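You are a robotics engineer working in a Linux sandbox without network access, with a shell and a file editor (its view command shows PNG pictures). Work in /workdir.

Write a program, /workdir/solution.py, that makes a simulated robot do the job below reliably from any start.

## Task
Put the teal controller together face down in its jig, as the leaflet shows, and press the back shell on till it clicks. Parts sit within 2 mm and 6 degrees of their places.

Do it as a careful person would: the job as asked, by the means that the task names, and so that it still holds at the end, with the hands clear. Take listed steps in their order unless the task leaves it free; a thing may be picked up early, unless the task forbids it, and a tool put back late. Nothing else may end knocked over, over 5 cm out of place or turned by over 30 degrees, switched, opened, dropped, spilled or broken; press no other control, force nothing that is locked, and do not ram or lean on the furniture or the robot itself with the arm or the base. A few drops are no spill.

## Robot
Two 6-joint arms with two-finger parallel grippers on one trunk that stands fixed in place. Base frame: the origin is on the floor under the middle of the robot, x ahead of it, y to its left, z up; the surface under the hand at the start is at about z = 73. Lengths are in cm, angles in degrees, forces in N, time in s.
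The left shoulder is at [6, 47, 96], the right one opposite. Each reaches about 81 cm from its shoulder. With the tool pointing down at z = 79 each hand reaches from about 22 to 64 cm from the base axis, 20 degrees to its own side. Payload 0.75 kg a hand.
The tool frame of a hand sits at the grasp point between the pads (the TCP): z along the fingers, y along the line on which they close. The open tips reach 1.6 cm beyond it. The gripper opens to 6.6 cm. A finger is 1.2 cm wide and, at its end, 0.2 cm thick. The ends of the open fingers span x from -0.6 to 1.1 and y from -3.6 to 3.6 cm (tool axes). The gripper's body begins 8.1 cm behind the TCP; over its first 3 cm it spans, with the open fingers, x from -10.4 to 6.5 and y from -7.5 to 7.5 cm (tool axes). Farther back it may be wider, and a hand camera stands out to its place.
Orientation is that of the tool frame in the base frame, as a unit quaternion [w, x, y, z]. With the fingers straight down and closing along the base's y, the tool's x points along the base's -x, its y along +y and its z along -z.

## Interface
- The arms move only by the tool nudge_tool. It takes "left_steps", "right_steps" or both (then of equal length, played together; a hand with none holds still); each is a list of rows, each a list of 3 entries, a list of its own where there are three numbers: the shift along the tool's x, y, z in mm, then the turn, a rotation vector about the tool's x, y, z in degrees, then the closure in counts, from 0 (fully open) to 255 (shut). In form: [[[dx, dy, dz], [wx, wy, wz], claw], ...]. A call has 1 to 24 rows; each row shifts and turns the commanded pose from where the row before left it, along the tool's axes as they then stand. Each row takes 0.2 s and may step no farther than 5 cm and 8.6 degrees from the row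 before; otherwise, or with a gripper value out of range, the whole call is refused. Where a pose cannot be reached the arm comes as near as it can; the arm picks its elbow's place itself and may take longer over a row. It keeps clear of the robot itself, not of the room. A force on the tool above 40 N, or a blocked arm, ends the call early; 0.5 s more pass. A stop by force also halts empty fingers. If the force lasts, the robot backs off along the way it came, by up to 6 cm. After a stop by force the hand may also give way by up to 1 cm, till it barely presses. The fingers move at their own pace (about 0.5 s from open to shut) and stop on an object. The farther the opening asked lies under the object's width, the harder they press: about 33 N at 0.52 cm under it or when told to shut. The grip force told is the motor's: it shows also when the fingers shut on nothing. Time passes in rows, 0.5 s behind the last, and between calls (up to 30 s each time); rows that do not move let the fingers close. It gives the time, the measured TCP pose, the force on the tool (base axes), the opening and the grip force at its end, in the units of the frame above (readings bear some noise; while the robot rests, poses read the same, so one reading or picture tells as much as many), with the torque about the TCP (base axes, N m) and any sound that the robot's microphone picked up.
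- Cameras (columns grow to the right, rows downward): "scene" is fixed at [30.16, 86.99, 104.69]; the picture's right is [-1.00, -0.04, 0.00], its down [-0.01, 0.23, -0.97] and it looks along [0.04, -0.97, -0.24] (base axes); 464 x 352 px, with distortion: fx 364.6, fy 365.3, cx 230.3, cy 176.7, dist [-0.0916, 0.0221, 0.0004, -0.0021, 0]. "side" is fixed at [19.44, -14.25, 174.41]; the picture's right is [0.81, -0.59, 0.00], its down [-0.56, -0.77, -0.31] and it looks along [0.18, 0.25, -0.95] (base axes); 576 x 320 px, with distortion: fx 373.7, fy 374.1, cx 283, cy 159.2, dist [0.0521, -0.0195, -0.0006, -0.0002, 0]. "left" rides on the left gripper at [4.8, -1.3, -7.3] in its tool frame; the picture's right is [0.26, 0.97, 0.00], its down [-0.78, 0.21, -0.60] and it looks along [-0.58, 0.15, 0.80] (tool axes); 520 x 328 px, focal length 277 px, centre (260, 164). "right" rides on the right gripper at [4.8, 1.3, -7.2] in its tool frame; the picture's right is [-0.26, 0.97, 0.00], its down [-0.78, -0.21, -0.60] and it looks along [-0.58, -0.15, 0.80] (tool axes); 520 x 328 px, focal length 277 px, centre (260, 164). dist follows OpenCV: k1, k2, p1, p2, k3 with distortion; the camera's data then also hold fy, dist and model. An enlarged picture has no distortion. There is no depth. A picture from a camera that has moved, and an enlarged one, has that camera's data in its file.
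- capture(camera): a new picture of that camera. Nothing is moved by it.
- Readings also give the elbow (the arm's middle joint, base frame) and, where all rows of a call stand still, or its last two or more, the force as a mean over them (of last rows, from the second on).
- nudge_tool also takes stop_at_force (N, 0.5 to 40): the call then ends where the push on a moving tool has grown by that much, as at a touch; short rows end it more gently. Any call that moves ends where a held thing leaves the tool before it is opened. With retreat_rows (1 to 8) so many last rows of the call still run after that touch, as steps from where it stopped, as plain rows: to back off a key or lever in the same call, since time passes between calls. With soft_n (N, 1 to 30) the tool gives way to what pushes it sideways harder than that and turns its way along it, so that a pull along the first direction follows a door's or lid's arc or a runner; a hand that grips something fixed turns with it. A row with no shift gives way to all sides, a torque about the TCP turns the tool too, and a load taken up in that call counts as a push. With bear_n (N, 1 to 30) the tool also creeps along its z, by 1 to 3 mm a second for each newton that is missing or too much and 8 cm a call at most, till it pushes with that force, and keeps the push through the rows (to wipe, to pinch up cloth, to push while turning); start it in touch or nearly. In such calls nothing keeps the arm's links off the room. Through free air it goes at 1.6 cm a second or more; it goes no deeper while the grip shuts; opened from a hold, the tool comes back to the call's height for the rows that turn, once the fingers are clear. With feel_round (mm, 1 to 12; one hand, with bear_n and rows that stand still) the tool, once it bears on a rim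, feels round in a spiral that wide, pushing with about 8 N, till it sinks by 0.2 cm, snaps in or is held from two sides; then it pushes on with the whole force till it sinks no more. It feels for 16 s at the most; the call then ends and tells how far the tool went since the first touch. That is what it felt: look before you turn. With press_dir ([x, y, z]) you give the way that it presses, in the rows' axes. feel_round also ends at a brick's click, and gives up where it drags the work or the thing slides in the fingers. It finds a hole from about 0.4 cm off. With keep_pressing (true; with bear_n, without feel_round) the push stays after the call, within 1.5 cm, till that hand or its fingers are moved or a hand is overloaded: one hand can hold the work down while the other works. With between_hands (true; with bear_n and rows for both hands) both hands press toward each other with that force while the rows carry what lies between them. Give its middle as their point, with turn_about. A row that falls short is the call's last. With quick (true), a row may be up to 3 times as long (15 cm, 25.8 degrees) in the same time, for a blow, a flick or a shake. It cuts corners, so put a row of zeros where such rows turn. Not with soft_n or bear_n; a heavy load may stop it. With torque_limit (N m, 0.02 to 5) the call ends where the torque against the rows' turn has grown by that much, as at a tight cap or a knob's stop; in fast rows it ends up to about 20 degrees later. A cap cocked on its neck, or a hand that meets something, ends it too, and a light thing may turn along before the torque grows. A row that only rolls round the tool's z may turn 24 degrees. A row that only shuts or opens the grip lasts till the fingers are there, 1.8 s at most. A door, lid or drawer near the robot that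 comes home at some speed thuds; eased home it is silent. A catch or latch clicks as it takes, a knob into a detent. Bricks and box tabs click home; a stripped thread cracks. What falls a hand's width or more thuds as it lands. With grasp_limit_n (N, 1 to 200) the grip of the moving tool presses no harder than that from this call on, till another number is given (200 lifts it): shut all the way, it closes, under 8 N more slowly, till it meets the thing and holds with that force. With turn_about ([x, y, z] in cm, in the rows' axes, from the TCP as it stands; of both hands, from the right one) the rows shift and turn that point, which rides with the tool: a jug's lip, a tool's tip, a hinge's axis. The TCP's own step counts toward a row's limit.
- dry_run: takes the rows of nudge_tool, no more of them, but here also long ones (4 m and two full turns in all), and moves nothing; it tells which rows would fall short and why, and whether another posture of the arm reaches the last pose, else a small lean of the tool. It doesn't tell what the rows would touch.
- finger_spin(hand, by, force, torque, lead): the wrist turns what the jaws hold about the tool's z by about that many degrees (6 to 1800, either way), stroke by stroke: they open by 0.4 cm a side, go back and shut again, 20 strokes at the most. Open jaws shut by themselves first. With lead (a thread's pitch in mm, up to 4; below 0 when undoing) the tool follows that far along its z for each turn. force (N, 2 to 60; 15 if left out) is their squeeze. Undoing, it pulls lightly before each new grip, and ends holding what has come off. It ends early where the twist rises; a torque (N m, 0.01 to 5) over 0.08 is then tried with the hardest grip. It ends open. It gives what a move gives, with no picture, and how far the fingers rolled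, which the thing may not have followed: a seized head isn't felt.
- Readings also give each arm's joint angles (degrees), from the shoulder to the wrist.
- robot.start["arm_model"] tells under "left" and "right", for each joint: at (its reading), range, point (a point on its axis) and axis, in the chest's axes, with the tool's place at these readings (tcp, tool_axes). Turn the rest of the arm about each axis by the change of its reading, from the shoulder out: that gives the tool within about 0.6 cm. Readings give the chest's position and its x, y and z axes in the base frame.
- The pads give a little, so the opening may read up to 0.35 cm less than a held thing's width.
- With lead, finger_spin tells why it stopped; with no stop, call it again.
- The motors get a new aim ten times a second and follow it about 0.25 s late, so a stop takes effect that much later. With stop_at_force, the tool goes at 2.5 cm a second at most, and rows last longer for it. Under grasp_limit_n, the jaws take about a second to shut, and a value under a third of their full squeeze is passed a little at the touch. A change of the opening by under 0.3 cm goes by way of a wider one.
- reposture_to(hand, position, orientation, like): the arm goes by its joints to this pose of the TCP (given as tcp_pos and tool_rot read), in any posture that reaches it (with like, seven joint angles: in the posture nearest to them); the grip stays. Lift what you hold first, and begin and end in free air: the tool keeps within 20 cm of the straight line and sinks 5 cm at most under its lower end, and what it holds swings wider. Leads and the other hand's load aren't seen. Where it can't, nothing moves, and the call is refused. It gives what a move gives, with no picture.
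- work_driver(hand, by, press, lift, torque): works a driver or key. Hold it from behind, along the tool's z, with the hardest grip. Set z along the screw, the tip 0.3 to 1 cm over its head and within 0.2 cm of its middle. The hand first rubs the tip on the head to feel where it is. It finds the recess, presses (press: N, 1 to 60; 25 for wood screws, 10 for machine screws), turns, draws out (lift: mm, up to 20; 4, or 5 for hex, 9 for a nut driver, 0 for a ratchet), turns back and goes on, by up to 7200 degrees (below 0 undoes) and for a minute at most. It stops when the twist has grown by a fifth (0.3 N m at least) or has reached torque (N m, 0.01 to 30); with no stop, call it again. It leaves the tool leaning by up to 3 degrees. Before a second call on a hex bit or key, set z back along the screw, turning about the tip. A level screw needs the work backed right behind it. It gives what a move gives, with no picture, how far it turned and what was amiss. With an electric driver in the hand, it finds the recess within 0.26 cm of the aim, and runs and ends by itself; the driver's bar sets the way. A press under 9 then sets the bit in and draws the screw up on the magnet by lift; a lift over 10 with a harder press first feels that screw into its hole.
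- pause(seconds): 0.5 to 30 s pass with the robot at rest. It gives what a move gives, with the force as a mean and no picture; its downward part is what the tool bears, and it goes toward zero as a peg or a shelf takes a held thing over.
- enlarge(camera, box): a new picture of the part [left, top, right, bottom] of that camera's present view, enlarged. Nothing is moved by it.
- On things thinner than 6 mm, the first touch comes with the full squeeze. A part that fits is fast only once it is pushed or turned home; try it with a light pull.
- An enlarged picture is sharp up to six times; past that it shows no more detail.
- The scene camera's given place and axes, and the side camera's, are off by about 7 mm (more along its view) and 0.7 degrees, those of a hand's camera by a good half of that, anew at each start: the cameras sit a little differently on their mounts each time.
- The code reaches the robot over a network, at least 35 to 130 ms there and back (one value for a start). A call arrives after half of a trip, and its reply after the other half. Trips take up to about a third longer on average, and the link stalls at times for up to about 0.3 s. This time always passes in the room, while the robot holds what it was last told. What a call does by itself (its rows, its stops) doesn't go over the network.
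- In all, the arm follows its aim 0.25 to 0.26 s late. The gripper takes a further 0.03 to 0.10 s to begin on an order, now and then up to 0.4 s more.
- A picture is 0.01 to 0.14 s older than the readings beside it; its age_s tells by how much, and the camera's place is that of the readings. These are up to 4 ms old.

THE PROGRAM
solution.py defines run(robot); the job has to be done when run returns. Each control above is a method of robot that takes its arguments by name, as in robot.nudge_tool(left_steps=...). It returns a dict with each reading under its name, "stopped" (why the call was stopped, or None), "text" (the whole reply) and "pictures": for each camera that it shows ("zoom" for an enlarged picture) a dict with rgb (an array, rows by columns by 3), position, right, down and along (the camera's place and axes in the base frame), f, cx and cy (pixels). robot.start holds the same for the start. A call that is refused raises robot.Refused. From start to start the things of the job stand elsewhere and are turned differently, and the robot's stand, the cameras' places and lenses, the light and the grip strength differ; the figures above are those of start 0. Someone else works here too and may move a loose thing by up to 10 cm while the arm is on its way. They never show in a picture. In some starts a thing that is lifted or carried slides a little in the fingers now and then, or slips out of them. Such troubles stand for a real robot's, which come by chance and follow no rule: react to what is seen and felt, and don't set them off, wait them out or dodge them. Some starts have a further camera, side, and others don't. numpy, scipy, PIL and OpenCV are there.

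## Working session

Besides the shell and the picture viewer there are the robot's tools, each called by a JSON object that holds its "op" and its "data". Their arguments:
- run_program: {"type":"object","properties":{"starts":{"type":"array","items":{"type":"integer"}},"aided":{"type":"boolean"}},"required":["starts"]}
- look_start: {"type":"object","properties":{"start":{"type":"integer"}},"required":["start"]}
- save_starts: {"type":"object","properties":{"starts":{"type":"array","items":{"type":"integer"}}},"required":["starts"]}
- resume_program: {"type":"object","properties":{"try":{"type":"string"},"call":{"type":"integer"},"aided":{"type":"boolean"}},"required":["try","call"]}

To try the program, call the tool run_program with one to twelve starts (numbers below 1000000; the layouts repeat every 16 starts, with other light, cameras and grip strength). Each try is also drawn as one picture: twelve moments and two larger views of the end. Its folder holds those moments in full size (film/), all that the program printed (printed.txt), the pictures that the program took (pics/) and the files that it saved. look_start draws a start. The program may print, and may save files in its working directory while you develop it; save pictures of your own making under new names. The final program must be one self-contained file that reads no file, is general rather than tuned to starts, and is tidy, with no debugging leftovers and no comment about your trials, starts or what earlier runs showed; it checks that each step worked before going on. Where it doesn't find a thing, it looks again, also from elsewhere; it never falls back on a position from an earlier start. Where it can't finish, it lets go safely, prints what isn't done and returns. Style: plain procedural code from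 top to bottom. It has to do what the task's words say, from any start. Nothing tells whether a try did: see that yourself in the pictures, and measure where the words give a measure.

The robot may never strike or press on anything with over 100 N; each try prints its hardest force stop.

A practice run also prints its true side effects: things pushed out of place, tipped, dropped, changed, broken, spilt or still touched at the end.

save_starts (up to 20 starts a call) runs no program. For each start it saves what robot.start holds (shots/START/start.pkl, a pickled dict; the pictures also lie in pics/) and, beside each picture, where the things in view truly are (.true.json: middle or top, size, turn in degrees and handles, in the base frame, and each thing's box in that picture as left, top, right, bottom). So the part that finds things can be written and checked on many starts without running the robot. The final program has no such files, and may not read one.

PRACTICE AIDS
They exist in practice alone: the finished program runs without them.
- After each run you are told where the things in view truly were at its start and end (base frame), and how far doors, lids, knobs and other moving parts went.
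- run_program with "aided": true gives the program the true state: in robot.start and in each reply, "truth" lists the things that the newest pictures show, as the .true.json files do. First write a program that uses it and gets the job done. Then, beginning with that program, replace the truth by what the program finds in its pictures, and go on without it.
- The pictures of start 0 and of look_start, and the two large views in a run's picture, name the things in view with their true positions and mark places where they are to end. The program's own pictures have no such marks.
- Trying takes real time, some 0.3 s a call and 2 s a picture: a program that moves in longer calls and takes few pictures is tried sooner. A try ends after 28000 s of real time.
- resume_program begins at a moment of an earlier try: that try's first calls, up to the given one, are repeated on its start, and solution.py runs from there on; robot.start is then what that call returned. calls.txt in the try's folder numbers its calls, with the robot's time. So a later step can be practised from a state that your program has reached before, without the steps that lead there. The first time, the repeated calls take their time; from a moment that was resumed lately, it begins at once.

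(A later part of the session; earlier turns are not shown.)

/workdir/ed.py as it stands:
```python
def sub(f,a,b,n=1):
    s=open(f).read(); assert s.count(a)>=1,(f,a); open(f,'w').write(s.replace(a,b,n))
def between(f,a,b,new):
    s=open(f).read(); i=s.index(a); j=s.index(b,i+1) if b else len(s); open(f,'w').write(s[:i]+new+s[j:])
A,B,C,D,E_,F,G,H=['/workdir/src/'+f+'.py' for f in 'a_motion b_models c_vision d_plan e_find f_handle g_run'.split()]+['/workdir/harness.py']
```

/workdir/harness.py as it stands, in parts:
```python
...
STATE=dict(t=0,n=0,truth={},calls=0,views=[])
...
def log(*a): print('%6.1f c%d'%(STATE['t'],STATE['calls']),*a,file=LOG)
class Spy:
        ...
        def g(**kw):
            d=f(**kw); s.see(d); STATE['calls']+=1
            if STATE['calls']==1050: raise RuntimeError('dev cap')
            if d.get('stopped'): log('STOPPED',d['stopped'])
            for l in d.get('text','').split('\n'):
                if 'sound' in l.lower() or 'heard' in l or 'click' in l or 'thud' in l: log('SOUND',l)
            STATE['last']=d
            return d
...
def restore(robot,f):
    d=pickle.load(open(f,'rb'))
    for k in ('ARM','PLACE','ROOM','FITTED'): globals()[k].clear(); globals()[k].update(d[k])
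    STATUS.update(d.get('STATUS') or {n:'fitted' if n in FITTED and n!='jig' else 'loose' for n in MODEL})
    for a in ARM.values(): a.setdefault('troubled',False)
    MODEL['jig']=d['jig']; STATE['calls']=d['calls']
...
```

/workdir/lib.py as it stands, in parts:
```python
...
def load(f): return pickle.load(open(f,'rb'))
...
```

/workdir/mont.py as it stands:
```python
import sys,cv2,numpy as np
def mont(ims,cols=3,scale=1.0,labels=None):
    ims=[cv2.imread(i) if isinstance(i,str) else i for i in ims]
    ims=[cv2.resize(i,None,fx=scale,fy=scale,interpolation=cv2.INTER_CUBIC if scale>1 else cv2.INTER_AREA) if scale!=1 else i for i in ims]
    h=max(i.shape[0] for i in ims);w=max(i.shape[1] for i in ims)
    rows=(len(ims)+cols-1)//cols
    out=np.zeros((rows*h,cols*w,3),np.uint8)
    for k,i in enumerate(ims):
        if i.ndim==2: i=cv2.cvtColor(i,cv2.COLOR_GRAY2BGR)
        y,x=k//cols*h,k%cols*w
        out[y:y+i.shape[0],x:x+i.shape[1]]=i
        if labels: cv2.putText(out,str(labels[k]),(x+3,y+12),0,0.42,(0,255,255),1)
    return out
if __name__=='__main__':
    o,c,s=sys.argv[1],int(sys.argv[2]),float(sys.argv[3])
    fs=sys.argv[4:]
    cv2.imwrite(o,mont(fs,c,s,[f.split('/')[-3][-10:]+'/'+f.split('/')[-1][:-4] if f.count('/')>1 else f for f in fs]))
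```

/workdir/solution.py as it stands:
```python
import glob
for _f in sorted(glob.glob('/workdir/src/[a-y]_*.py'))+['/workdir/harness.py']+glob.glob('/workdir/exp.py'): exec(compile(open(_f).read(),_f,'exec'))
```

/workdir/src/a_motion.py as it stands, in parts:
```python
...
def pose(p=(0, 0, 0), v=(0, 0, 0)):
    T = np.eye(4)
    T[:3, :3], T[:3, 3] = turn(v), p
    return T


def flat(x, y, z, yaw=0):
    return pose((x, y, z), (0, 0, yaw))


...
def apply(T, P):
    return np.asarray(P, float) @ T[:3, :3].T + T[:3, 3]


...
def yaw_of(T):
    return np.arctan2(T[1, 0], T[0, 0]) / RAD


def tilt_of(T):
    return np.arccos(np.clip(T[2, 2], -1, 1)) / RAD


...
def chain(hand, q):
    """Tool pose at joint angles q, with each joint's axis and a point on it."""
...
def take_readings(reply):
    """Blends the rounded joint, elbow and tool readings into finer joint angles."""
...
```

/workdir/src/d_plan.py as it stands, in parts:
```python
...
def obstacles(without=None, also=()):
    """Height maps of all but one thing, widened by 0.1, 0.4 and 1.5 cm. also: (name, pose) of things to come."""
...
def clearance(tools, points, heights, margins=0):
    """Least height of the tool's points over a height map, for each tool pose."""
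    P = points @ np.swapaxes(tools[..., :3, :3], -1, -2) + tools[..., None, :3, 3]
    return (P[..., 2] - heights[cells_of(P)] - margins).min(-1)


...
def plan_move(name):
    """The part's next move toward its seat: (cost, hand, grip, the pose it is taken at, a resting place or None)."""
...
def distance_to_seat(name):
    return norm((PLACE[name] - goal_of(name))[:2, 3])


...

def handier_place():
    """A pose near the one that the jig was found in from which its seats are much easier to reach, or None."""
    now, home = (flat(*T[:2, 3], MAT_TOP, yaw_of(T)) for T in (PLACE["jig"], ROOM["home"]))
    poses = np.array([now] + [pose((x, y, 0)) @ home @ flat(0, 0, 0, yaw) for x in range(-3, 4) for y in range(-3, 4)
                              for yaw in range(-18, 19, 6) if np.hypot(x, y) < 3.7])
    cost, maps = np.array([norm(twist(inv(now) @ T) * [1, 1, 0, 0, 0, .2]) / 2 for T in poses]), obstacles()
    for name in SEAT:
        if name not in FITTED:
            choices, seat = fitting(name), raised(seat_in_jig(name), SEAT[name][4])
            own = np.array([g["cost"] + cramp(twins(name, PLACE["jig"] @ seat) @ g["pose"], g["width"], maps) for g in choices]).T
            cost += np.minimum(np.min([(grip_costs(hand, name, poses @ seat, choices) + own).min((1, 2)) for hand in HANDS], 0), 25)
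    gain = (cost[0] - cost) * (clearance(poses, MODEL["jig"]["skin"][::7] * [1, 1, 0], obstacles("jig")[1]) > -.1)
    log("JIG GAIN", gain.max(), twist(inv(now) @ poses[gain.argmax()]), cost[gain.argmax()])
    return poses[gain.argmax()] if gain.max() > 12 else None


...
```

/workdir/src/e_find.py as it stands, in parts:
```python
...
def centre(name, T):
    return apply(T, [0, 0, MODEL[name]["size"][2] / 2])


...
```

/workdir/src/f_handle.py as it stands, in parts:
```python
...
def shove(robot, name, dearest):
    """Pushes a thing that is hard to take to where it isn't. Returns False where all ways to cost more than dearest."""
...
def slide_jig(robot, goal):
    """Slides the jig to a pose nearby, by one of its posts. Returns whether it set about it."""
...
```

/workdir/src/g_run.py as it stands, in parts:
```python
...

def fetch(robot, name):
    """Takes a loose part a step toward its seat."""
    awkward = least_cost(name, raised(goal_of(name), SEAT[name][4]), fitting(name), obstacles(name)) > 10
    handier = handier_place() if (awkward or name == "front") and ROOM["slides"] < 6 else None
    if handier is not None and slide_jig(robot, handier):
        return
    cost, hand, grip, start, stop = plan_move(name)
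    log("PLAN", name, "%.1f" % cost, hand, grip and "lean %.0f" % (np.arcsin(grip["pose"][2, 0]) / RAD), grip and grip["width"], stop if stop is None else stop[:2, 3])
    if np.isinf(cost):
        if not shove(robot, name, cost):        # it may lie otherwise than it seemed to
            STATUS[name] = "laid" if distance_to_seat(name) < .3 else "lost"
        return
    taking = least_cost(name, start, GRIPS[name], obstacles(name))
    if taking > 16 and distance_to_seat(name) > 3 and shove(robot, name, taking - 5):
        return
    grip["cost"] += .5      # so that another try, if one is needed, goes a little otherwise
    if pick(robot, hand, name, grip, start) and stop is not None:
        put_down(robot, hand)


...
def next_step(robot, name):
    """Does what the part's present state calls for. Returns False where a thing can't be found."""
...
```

```bash
cd /workdir && cut -c1-200 runs/057_start199/log.txt | head -50
```

```text
 529.9 c333 DEVIATE left aim [ 63.84  43.44  21.53   0.04 116.01  63.5 ] q [ 15.6  -24.52 125.23   2.81  78.66  14.01] []
 529.9 c333 DEVIATE right aim [30.5  -2.72 93.9   0.02 89.67 30.39] q [ 39.78  28.44  77.96  13.39  60.11 134.18] []
 531.3 c335 candidate sheet [42.14 -8.67 74.1 ]
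 531.3 c336 see#1 sheet r r1.5 q 0.69 seen 0.60 paint 1.00 share 0.81 next 0.69 [42.72 -8.78 74.07] yaw -90.0 tilt 11.9 err [ 0.18 -0.08] yaw 0.0 tilt(true) 39 z 0.47 0.3s
 531.3 c337 see#2 sheet r r1.5 q 0.89 seen 0.83 paint 1.00 share 1.00 next 0.89 [42.38 -8.71 75.05] yaw -90.0 tilt 37.8 err [-0.24 -0.  ] yaw 0.0 tilt(true) 39 z 1.45 1.0s
 531.3 c337 STEP lost True loose [42.38 -8.71 75.05] 37.7794954476177
 531.3 c337 PLAN sheet inf left lean -20 4.4 None
 531.3 c337 SHOVE sheet 33.92100773638031 right inf
 540.7 c339 see#3 sheet r r1.5 q 0.81 seen 0.86 paint 1.00 share 0.32 next 0.81 [42.33 -8.75 75.13] yaw -90.2 tilt 39.7 err [-0.3  -0.05] yaw -0.2 tilt(true) 39 z 1.53 0.2s
 540.7 c340 see#4 sheet r r1.5 q 0.61 seen 0.73 paint 1.00 share 0.27 next 0.55 [42.75 -8.57 76.07] yaw -92.3 tilt 38.3 err [0.13 0.14] yaw -2.3 tilt(true) 39 z 2.47 0.8s
 543.9 c342 settled 2 [ 0.11 -0.49 -0.6  -0.02  0.13 -0.  ]
 545.5 c344 settled 2 [-0.05  0.21 -0.45  0.1   0.05 -0.01]
 547.9 c345 STOPPED stopped in row 10 (right hand): the force on the tool passed its limit at 40 N (the readings are from after the stop); the commanded pose is now the measured one
 547.9 c345 DEVIATE right aim [ 47.93  52.7   69.43   8.51  50.92 136.14] q [ 37.85  40.13  92.01  10.72  43.71 125.92] []
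 550.2 c347 PLAN sheet inf left lean -20 4.4 None
 550.2 c347 SHOVE sheet 33.91592149015456 right inf
 565.7 c351 see#5 sheet r r1.5 q 0.49 seen 0.87 paint -0.55 share 0.07 next 0.33 [42.32 -8.85 75.12] yaw -89.0 tilt 37.4 err [-0.3  -0.25] yaw 1.0 tilt(true) 38 z 1.52 0.2s
 565.7 c352 see#6 sheet r r1.5 q 0.45 seen 0.86 paint -0.62 share 0.06 next 0.44 [42.54 -9.59 75.91] yaw 86.2 tilt 34.1 err [-0.07 -0.98] yaw 176.2 tilt(true) 38 z 2.31 0.8s
 568.6 c354 settled 2 [0.11 0.19 0.5  0.08 0.   0.01]
 572.7 c359 settled 5 [-0.42  0.17 -1.11 -0.3   0.39  0.08]
 574.5 c360 STOPPED stopped in row 7 (right hand): the force on the tool passed its limit at 43 N (the readings are from after the stop); the commanded pose is now the measured one
 574.5 c360 DEVIATE right aim [ 50.32  54.92  63.51   5.58  53.07 -24.64] q [ 39.24  38.9   94.37   8.32  38.97 -36.79] []
 576.9 c362 PLAN sheet inf left lean -20 4.4 None
 576.9 c362 SHOVE sheet 33.91592149015456 right inf
 583.0 c364 see#7 sheet r r1.5 q 0.48 seen 0.87 paint -0.62 share 0.06 next 0.31 [42.29 -8.79 75.15] yaw -88.8 tilt 37.1 err [-0.33 -0.2 ] yaw 1.2 tilt(true) 38 z 1.55 0.2s
 583.0 c365 see#8 sheet r r1.5 q 0.14 seen 0.55 paint -0.57 share 0.03 next 0.13 [43.63 -9.88 75.46] yaw 74.5 tilt 0.9 err [ 1.13 -1.28] yaw 164.5 tilt(true) 38 z 1.86 0.7s
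 585.7 c367 settled 2 [-0.3   0.52 -0.45  0.05  0.03 -0.04]
 588.2 c370 settled 3 [-0.58  0.15 -1.04 -0.24  0.33  0.01]
 590.0 c371 STOPPED stopped in row 7 (right hand): the force on the tool passed its limit at 44 N (the readings are from after the stop); the commanded pose is now the measured one
 590.0 c371 DEVIATE right aim [ 50.3   55.18  62.92   4.97  53.39 -24.04] q [ 39.31  39.17  93.76   8.18  39.76 -36.8 ] []
 592.4 c373 PLAN sheet inf left lean -20 4.4 None
 592.4 c373 SHOVE sheet 33.91592149015456 right inf
 598.3 c375 see#9 sheet r r1.5 q 0.51 seen 0.87 paint -0.62 share 0.09 next 0.41 [42.34 -8.74 75.21] yaw -89.4 tilt 37.2 err [-0.28 -0.15] yaw 0.6 tilt(true) 38 z 1.61 0.2s
 598.3 c376 see#10 sheet r r1.5 q 0.32 seen 0.59 paint 0.06 share 0.18 next 0.31 [ 41.95 -10.82  77.13] yaw 93.9 tilt 12.3 err [-0.52 -2.25] yaw -176.1 tilt(true) 38 z 3.53 0.6s
 601.1 c378 settled 2 [0.19 0.25 0.05 0.13 0.01 0.06]
 604.2 c382 settled 4 [-0.27  0.29 -0.99 -0.11  0.07  0.  ]
 606.0 c383 STOPPED stopped in row 7 (right hand): the force on the tool passed its limit at 45 N (the readings are from after the stop); the commanded pose is now the measured one
 606.0 c383 DEVIATE right aim [ 50.41  54.9   63.11   5.1   52.94 -24.31] q [ 39.11  39.37  93.28   8.41  40.66 -36.89] []
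 608.3 c385 PLAN sheet inf left lean -20 4.4 None
 608.3 c385 SHOVE sheet 33.91592149015456 right inf
 614.4 c387 see#11 sheet r r1.5 q 0.51 seen 0.87 paint -0.62 share 0.09 next 0.36 [42.3  -8.72 75.23] yaw -89.2 tilt 37.4 err [-0.32 -0.13] yaw 0.8 tilt(true) 38 z 1.63 0.2s
 614.4 c388 see#12 sheet r r1.5 q 0.33 seen 0.60 paint 0.35 share 0.16 next 0.29 [ 42.18 -10.71  76.66] yaw -89.8 tilt 11.7 err [-0.28 -2.13] yaw 0.2 tilt(true) 38 z 3.06 0.6s
 617.1 c390 settled 2 [-0.11  0.39 -0.3   0.2  -0.26  0.06]
 620.4 c394 settled 4 [-0.11  0.44 -1.03 -0.05  0.23  0.06]
 622.6 c395 STOPPED stopped in row 9 (right hand): the force on the tool passed its limit at 40 N (the readings are from after the stop); the commanded pose is now the measured one
 622.6 c395 DEVIATE right aim [ 49.32  51.89  69.12   5.59  49.8  -25.75] q [ 39.24  39.19  93.72   8.05  39.89 -36.17] []
 624.9 c397 PLAN sheet inf left lean -20 4.4 None
 624.9 c397 SHOVE sheet 33.91592149015456 right inf
 631.5 c399 see#13 sheet r r1.5 q 0.49 seen 0.87 paint -0.62 share 0.07 next 0.34 [42.32 -8.65 75.22] yaw -88.9 tilt 37.5 err [-0.3  -0.06] yaw 1.1 tilt(true) 37 z 1.62 0.2s
 631.5 c400 see#14 sheet r r1.5 q 0.37 seen 0.57 paint 0.49 share 0.17 next 0.34 [ 41.96 -10.5   76.03] yaw 96.7 tilt 4.1 err [-0.54 -1.92] yaw -173.3 tilt(true) 37 z 2.43 0.7s
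```

```bash
cd /workdir && cp src_bak9/*.py src/ && grep -n "it may lie otherwise" -B4 -A4 src/g_run.py && python3 - <<'E'
from ed import *
import re
s=open(G).read()
old=s[s.index("        if not shove(robot, name, cost):        # it may lie otherwise"):]
old=old[:old.index("        return\n")]
print(repr(old))
s=s.replace(old,'''        if not shove(robot, name, cost):
            draw_jig_from(robot, name)
            STATUS[name] = "laid" if distance_to_seat(name) < .3 else "lost"        # it may lie otherwise than it seemed to
''')
s=s.replace('''def fetch(robot, name):
''','''def draw_jig_from(robot, name):
    """Slides the jig sideways if the part lies against it, so that the part comes to lie level and free."""
    x, y, _ = apply(inv(PLACE["jig"]), centre(name, PLACE[name]))
    goal = flat(*PLACE["jig"][:2, 3], MAT_TOP, yaw_of(PLACE["jig"])) @ flat(0, -4 * np.sign(y), 0, 0)
    if abs(x) < 12 and 3.2 < abs(y) < 8 and ROOM["slides"] < 6 and jig_has_room(goal):
        slide_jig(robot, goal)


def fetch(robot, name):
''')
open(G,'w').write(s)
sub(D,'''    gain = (cost[0] - cost) * (clearance(poses, MODEL["jig"]["skin"][::7] * [1, 1, 0], obstacles("jig")[1]) > -.1)
''','''    gain = (cost[0] - cost) * jig_has_room(poses)
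''')
sub(D,'''def handier_place():
''','''def jig_has_room(poses):
    return clearance(poses, MODEL["jig"]["skin"][::7] * [1, 1, 0], obstacles("jig")[1]) > -.1


def handier_place():
''')
E
cat > t59.py <<'E'
from t56 import *
PLACE['sheet']=load('sheet199.pkl'); STATUS['sheet']='loose'
lib.approach=lambda r,h,n,g,s: print('approach',h,apply(s@g['pose'],TIP),(s@g['pose'])[:3,2]) and False
lib.log=print; print(ROOM['slides']); ROOM['slides']=0
draw_jig_from(r,'sheet')
PLACE['jig']=pose((4,0,0))@PLACE['jig']; PLACE['sheet']=flat(42.8,-8.7,MAT_TOP,-90); print(plan_move('sheet')[:2])
E
python3 t59.py
cat > exp.py <<'E'
def experiment(robot):
    restore(robot,'/workdir/runs/055_start199/cp333.pkl'); ROOM['slides']=0
    take_readings(robot.start)
    for h,a in ARM.items(): a['aim']=a['q']+a['sag']; a['sent']=chain(h,a['aim'])[0]; a['claw']=0
    PLACE['sheet']=flat(41,-9,74.5,-90); STATUS['sheet']='lost'
    n0=STATE['calls']
    for _ in range(9):
        if STATUS['sheet']=='fitted' or STATE['calls']>n0+100: break
        with suppress(Mishap): log('STEP',STATUS['sheet'],next_step(robot,'sheet'),STATUS['sheet'],PLACE['sheet'][:3,3],tilt_of(PLACE['sheet']))
E
```

```text
19-        return
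20-    cost, hand, grip, start, stop = plan_move(name)
21-    log("PLAN", name, "%.1f" % cost, hand, grip and "lean %.0f" % (np.arcsin(grip["pose"][2, 0]) / RAD), grip and grip["width"], stop if stop is None else stop[:2, 3])
22-    if np.isinf(cost):
23:        if not shove(robot, name, cost):        # it may lie otherwise than it seemed to
24-            STATUS[name] = "laid" if distance_to_seat(name) < .3 else "lost"
25-        return
26-    taking = least_cost(name, start, GRIPS[name], obstacles(name))
27-    if taking > 16 and distance_to_seat(name) > 3 and shove(robot, name, taking - 5):
'        if not shove(robot, name, cost):        # it may lie otherwise than it seemed to\n            STATUS[name] = "laid" if distance_to_seat(name) < .3 else "lost"\n'
0
approach right [ 46.69 -18.71  74.68] [ 0.    0.26 -0.97]
(np.float64(8.000018772142756), 'right')
```

{"op": "resume_program", "data": {"try": "runs/055_start199", "call": 326, "aided": true}}

```text
start 199: the program ran to its end; ended at 630 s after 66 calls; force stops 0; side effects: none; picture: runs/058_start199/film.png
truly, at the start (base frame, cm): controller jig middle [47.0, -11.0, 74.5], turned -90.0 degrees; front shell middle [34.2, 23.2, 74.5], turned -49.0 degrees; orange pad button middle [44.0, 12.5, 74.2], turned 53.0 degrees; white pad button middle [29.5, -12.8, 74.2], turned -178.0 degrees; purple pad button middle [39.2, -17.5, 74.2], turned 168.0 degrees; yellow pad button middle [40.6, 1.4, 74.2], turned 24.0 degrees; direction key middle [32.4, 8.9, 74.2], turned 47.0 degrees; rubber key sheet middle [35.5, -9.0, 74.7], turned -94.0 degrees; main board middle [52.5, -30.5, 74.8], turned -97.0 degrees; pouch battery middle [42.9, -40.6, 74.0], turned -34.0 degrees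; vibration motor middle [28.6, -31.6, 74.1], turned -152.0 degrees; back shell middle [41.3, -29.1, 74.5], turned -95.0 degrees; project mat middle [43.0, -11.0, 73.7], turned -90.0 degrees
truly, at the end (base frame, cm): controller jig middle [49.1, -10.4, 74.5], turned -82.0 degrees; front shell middle [49.7, -10.3, 76.1], turned -74.0 degrees; orange pad button middle [48.2, -5.3, 75.2], turned 137.0 degrees; white pad button middle [49.9, -6.1, 75.4], turned 119.0 degrees; purple pad button middle [49.0, -7.6, 75.3], turned -170.0 degrees; yellow pad button middle [47.4, -6.8, 75.1], turned -27.0 degrees; direction key middle [50.9, -14.2, 75.5], turned 106.0 degrees; rubber key sheet middle [42.5, -8.5, 74.2], turned -89.0 degrees; main board middle [52.5, -30.5, 74.8], turned -97.0 degrees; pouch battery middle [42.9, -40.6, 74.0], turned -34.0 degrees; vibration motor middle [28.6, -31.6, 74.1], turned -152.0 degrees; back shell middle [41.3, -29.1, 74.5], turned -95.0 degrees; project mat middle [43.0, -11.0, 73.7], turned -90.0 degrees; controller leaflet middle [72.6, -12.1, 86.3], turned -94.0 degrees
```

```bash
cd /workdir && d=$(ls -d runs/05[89]_start199 | tail -1) && cut -c1-180 $d/log.txt | grep -v "settled\|   #" | head -70
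```

```text
 529.9 c333 DEVIATE left aim [ 63.84  43.44  21.53   0.04 116.01  63.5 ] q [ 15.62 -24.5  125.23   2.79  78.65  14.02] []
 529.9 c333 DEVIATE right aim [30.5  -2.72 93.9   0.02 89.67 30.39] q [ 39.81  28.46  77.96  13.41  60.09 134.22] []
 531.2 c335 candidate sheet [41.96 -8.52 73.6 ]
 531.2 c336 see#1 sheet r r1.5 q 0.78 seen 0.69 paint 1.00 share 0.51 next 0.78 [42.75 -8.59 73.69] yaw -90.1 tilt 2.6 err [0.24 0.11] yaw -0.1 tilt(true) 39 z 0.09 0.2s
 531.2 c337 see#2 sheet r r1.5 q 0.90 seen 0.84 paint 1.00 share 1.00 next 0.89 [42.36 -8.74 75.06] yaw -90.1 tilt 38.8 err [-0.26 -0.04] yaw -0.1 tilt(true) 39 z 1.46 0.9s
 531.2 c337 STEP lost True loose [42.36 -8.74 75.06] 38.82640574321931
 531.2 c337 PLAN sheet inf left lean -20 4.4 None
 531.2 c337 SHOVE sheet inf None inf
 536.9 c338 RESYNC [ 0.   -0.37  0.    0.    0.    0.  ]
 536.9 c339 see#3 jig r r1.5 q 0.86 seen 0.82 paint 0.22 share 0.30 next 0.86 [ 46.79 -11.03  73.77] yaw -90.3 tilt 1.5 err [-0.2  -0.16] yaw -0.3 tilt(true) 0 z 0.17 0.3s
 539.1 c342 see#4 jig r r0.6 q 0.80 seen 0.80 paint -0.04 share 0.27 next 0.80 [ 46.72 -11.04  73.78] yaw -89.8 tilt 1.5 err [-0.26 -0.18] yaw 0.2 tilt(true) 0 z 0.18 0.3s
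 551.0 c350 see#5 jig r r3.0 q 0.90 seen 0.81 paint 1.00 share 0.93 next 0.89 [ 48.81 -10.49  73.63] yaw -82.3 tilt 0.7 err [-0.3  -0.09] yaw -0.3 tilt(true) 0 z 0.03 0.6s
 551.0 c350 DRAGGED [-0.61 -1.91  0.03  0.67 -0.21  7.99]
 551.0 c350 STEP loose True lost [42.36 -8.74 75.06] 38.82640574321931
 553.9 c352 candidate sheet [42.52 -8.74 73.6 ]
 553.9 c353 see#6 sheet r r1.5 q 0.78 seen 0.69 paint 1.00 share 0.84 next 0.77 [42.79 -8.77 73.8 ] yaw -89.6 tilt 4.3 err [-0.01 -0.16] yaw 0.4 tilt(true) 27 z 0.20 0.3s
 553.9 c354 see#7 sheet r r1.5 q 0.93 seen 0.87 paint 1.00 share 1.00 next 0.93 [42.62 -8.7  74.68] yaw -90.0 tilt 26.8 err [-0.27 -0.1 ] yaw 0.0 tilt(true) 27 z 1.08 1.0s
 553.9 c354 STEP lost True loose [42.62 -8.7  74.68] 26.776192674364133
 553.9 c354 PLAN sheet inf left lean -20 4.4 None
 553.9 c354 SHOVE sheet 10.86462275349976 right inf
 560.3 c356 see#8 sheet r r1.5 q 0.87 seen 0.87 paint -0.41 share 0.52 next 0.87 [42.61 -8.72 74.67] yaw -89.9 tilt 26.8 err [-0.28 -0.12] yaw 0.1 tilt(true) 27 z 1.07 0.3s
 570.3 c364 STEP loose True lost [39.7  -9.74 73.59] 0.0
 572.3 c366 candidate sheet [42.58 -8.78 73.6 ]
 572.3 c367 see#9 sheet r r1.5 q 0.86 seen 0.77 paint 1.00 share 0.60 next 0.83 [42.74 -8.82 73.79] yaw -89.5 tilt 3.8 err [-0.05 -0.22] yaw 0.5 tilt(true) 26 z 0.19 0.3s
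 572.3 c367 STEP lost True loose [42.74 -8.82 73.79] 3.7771751047709334
 572.3 c367 PLAN sheet inf left lean -20 4.4 None
 572.3 c367 SHOVE sheet inf None inf
 590.4 c371 see#10 jig r r1.5 q 0.80 seen 0.71 paint 0.80 share 0.57 next 0.71 [ 49.36 -10.34  73.74] yaw -77.2 tilt 7.3 err [ 0.1  -0.02] yaw 4.8 tilt(true) 0 z 0.14 0.6s
 593.0 c374 see#11 jig r r0.6 q 0.75 seen 0.74 paint 0.07 share 0.47 next 0.68 [ 49.48 -10.34  73.92] yaw -77.0 tilt 11.2 err [ 0.11 -0.02] yaw 5.0 tilt(true) 0 z 0.32 0.3s
 602.0 c384 BLOCKED [-0.19  1.5   0.47  0.17  0.49  0.97] [ 1.76  2.21 -4.98 -0.16  0.23 -0.45]
 604.5 c386 PLAN sheet inf left lean -20 4.4 None
 604.5 c386 SHOVE sheet inf None inf
 604.5 c386 STEP loose True lost [42.74 -8.82 73.79] 3.7771751047709334
 608.6 c388 candidate sheet [42.58 -8.66 73.6 ]
 608.6 c389 see#12 sheet r r1.5 q 0.80 seen 0.71 paint 0.84 share 0.89 next 0.80 [42.61 -8.7  74.03] yaw -89.7 tilt 12.7 err [-0.15 -0.09] yaw -0.7 tilt(true) 26 z 0.43 0.4s
 608.6 c390 see#13 sheet r r1.5 q 0.92 seen 0.86 paint 0.68 share 1.00 next 0.92 [42.53 -8.69 74.63] yaw -89.7 tilt 26.0 err [-0.36 -0.09] yaw -0.7 tilt(true) 26 z 1.03 1.0s
 608.6 c390 STEP lost True loose [42.53 -8.69 74.63] 26.006118345600825
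 608.6 c390 PLAN sheet inf left lean -20 4.4 None
 608.6 c390 SHOVE sheet 10.0 right inf
 622.0 c393 see#14 sheet r r1.5 q 0.96 seen 0.87 paint 1.00 share 0.49 next 0.96 [42.54 -8.67 74.64] yaw -89.6 tilt 26.8 err [-0.35 -0.07] yaw -0.6 tilt(true) 26 z 1.04 0.3s
 629.6 c399 STEP loose True lost [40.16 -6.74 73.6 ] 1.2074182697257333e-06
 629.6 c399 END
```

```bash
cd /workdir && rm -f exp.py && cp src_bak9/*.py src/ && cp built_v3.py solution.py && cmp solution.py runs/055_start206/solution.py && cmp solution.py runs/054_start176/solution.py && echo same-as-tested && cat > chk55.py <<'E'
import glob, json, cv2, numpy as np
from mont import mont
front={183:(47,-11,-90),188:(46.2,4.2,-102),190:(51.8,-1.1,-90),195:(51.9,-6.1,-90),202:(51.6,-9.7,-90),203:(55.2,-2.5,-104),205:(52,-11,-90),206:(51.9,-1.2,-90)}
def hsv(im): return np.moveaxis(cv2.cvtColor(im,cv2.COLOR_BGR2HSV).astype(int),-1,0)
ims=[];lab=[]
for s,(x,y,a) in front.items():
    best=green=None
    for f in sorted(glob.glob(f'runs/055_start{s}/pics/*_zoom.png'),key=lambda f:int(f.split('/')[-1].split('_')[0])):
        im=cv2.imread(f); H,S,V=hsv(im)
        o=((H>3)&(H<17)&(S>130)&(V>60)).sum();ye=((H>17)&(H<35)&(S>130)&(V>60)).sum();p=((H>122)&(H<160)&(S>70)&(V>35)).sum()
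        teal=((H>76)&(H<100)&(S>90)).sum(); g=((H>45)&(H<76)&(S>100)).sum()
        if min(o,ye,p)>1800 and teal>30000: best=f
        if s==203 and g>6000 and teal>3000 and ye>500: green=f
    for f in (best,green):
        if f: ims.append(cv2.resize(cv2.imread(f),(420,265)));lab.append(f'{s} '+f.split('/')[-1])
    if not best: print('none',s)
cv2.imwrite('chk55.png',mont(ims,3,1,lab))
E
python3 chk55.py
```

```text
same-as-tested
```

View /workdir/chk55.png

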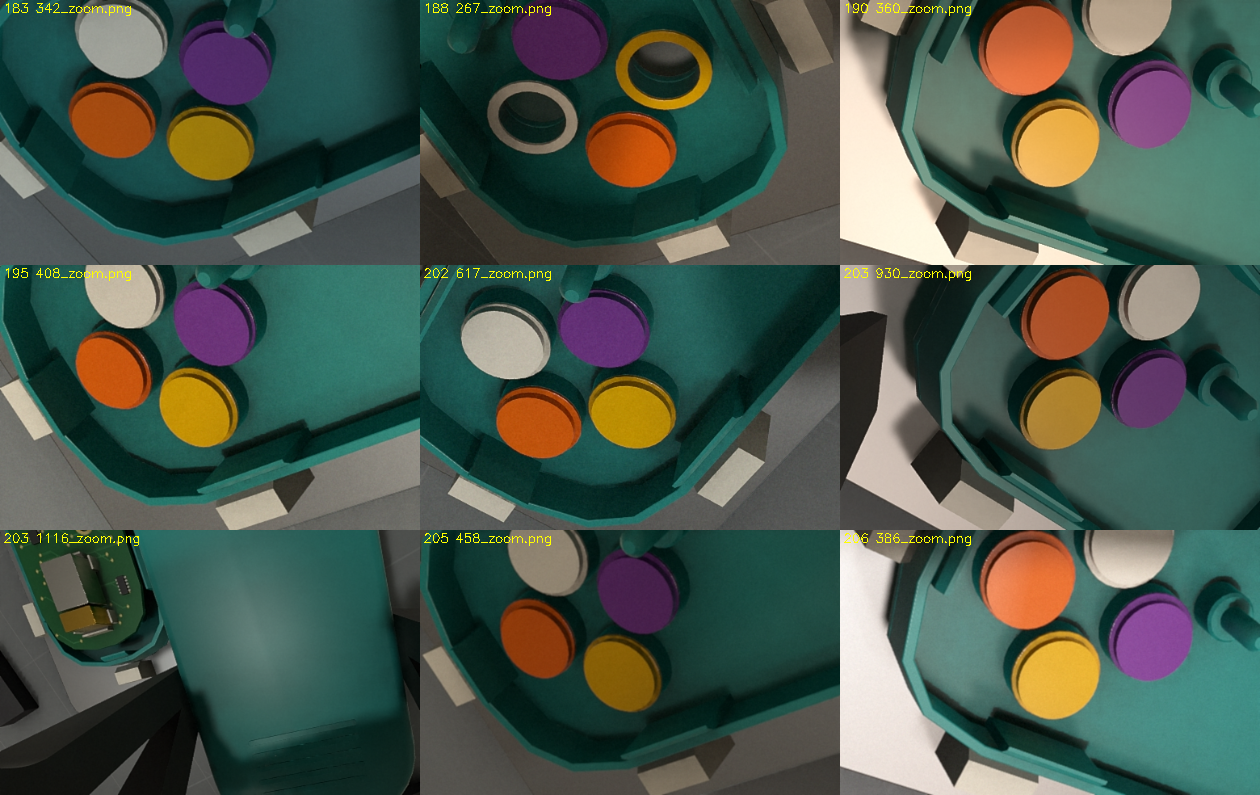

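```bash
cd /workdir && python3 - <<'E'
import glob,cv2
from mont import mont
fs=[f for f in sorted(glob.glob('runs/055_start188/pics/*_zoom.png')) if 318<=int(f.split('/')[-1][:3])<=362]
cv2.imwrite('m.png',mont([cv2.resize(cv2.imread(f),(312,197)) for f in fs],4,1,[f.split('/')[-1] for f in fs]))
E
cmp solution.py built_v3.py && ls exp.py 2>&1
```

```text
ls: cannot access 'exp.py': No such file or directory
```

View /workdir/m.png

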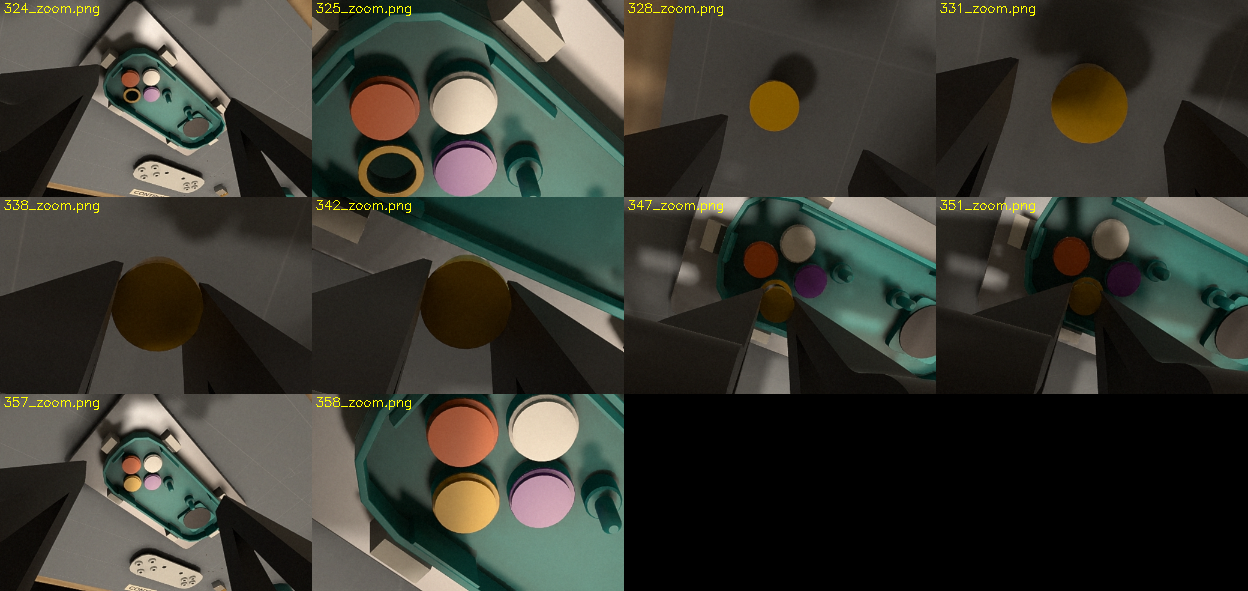

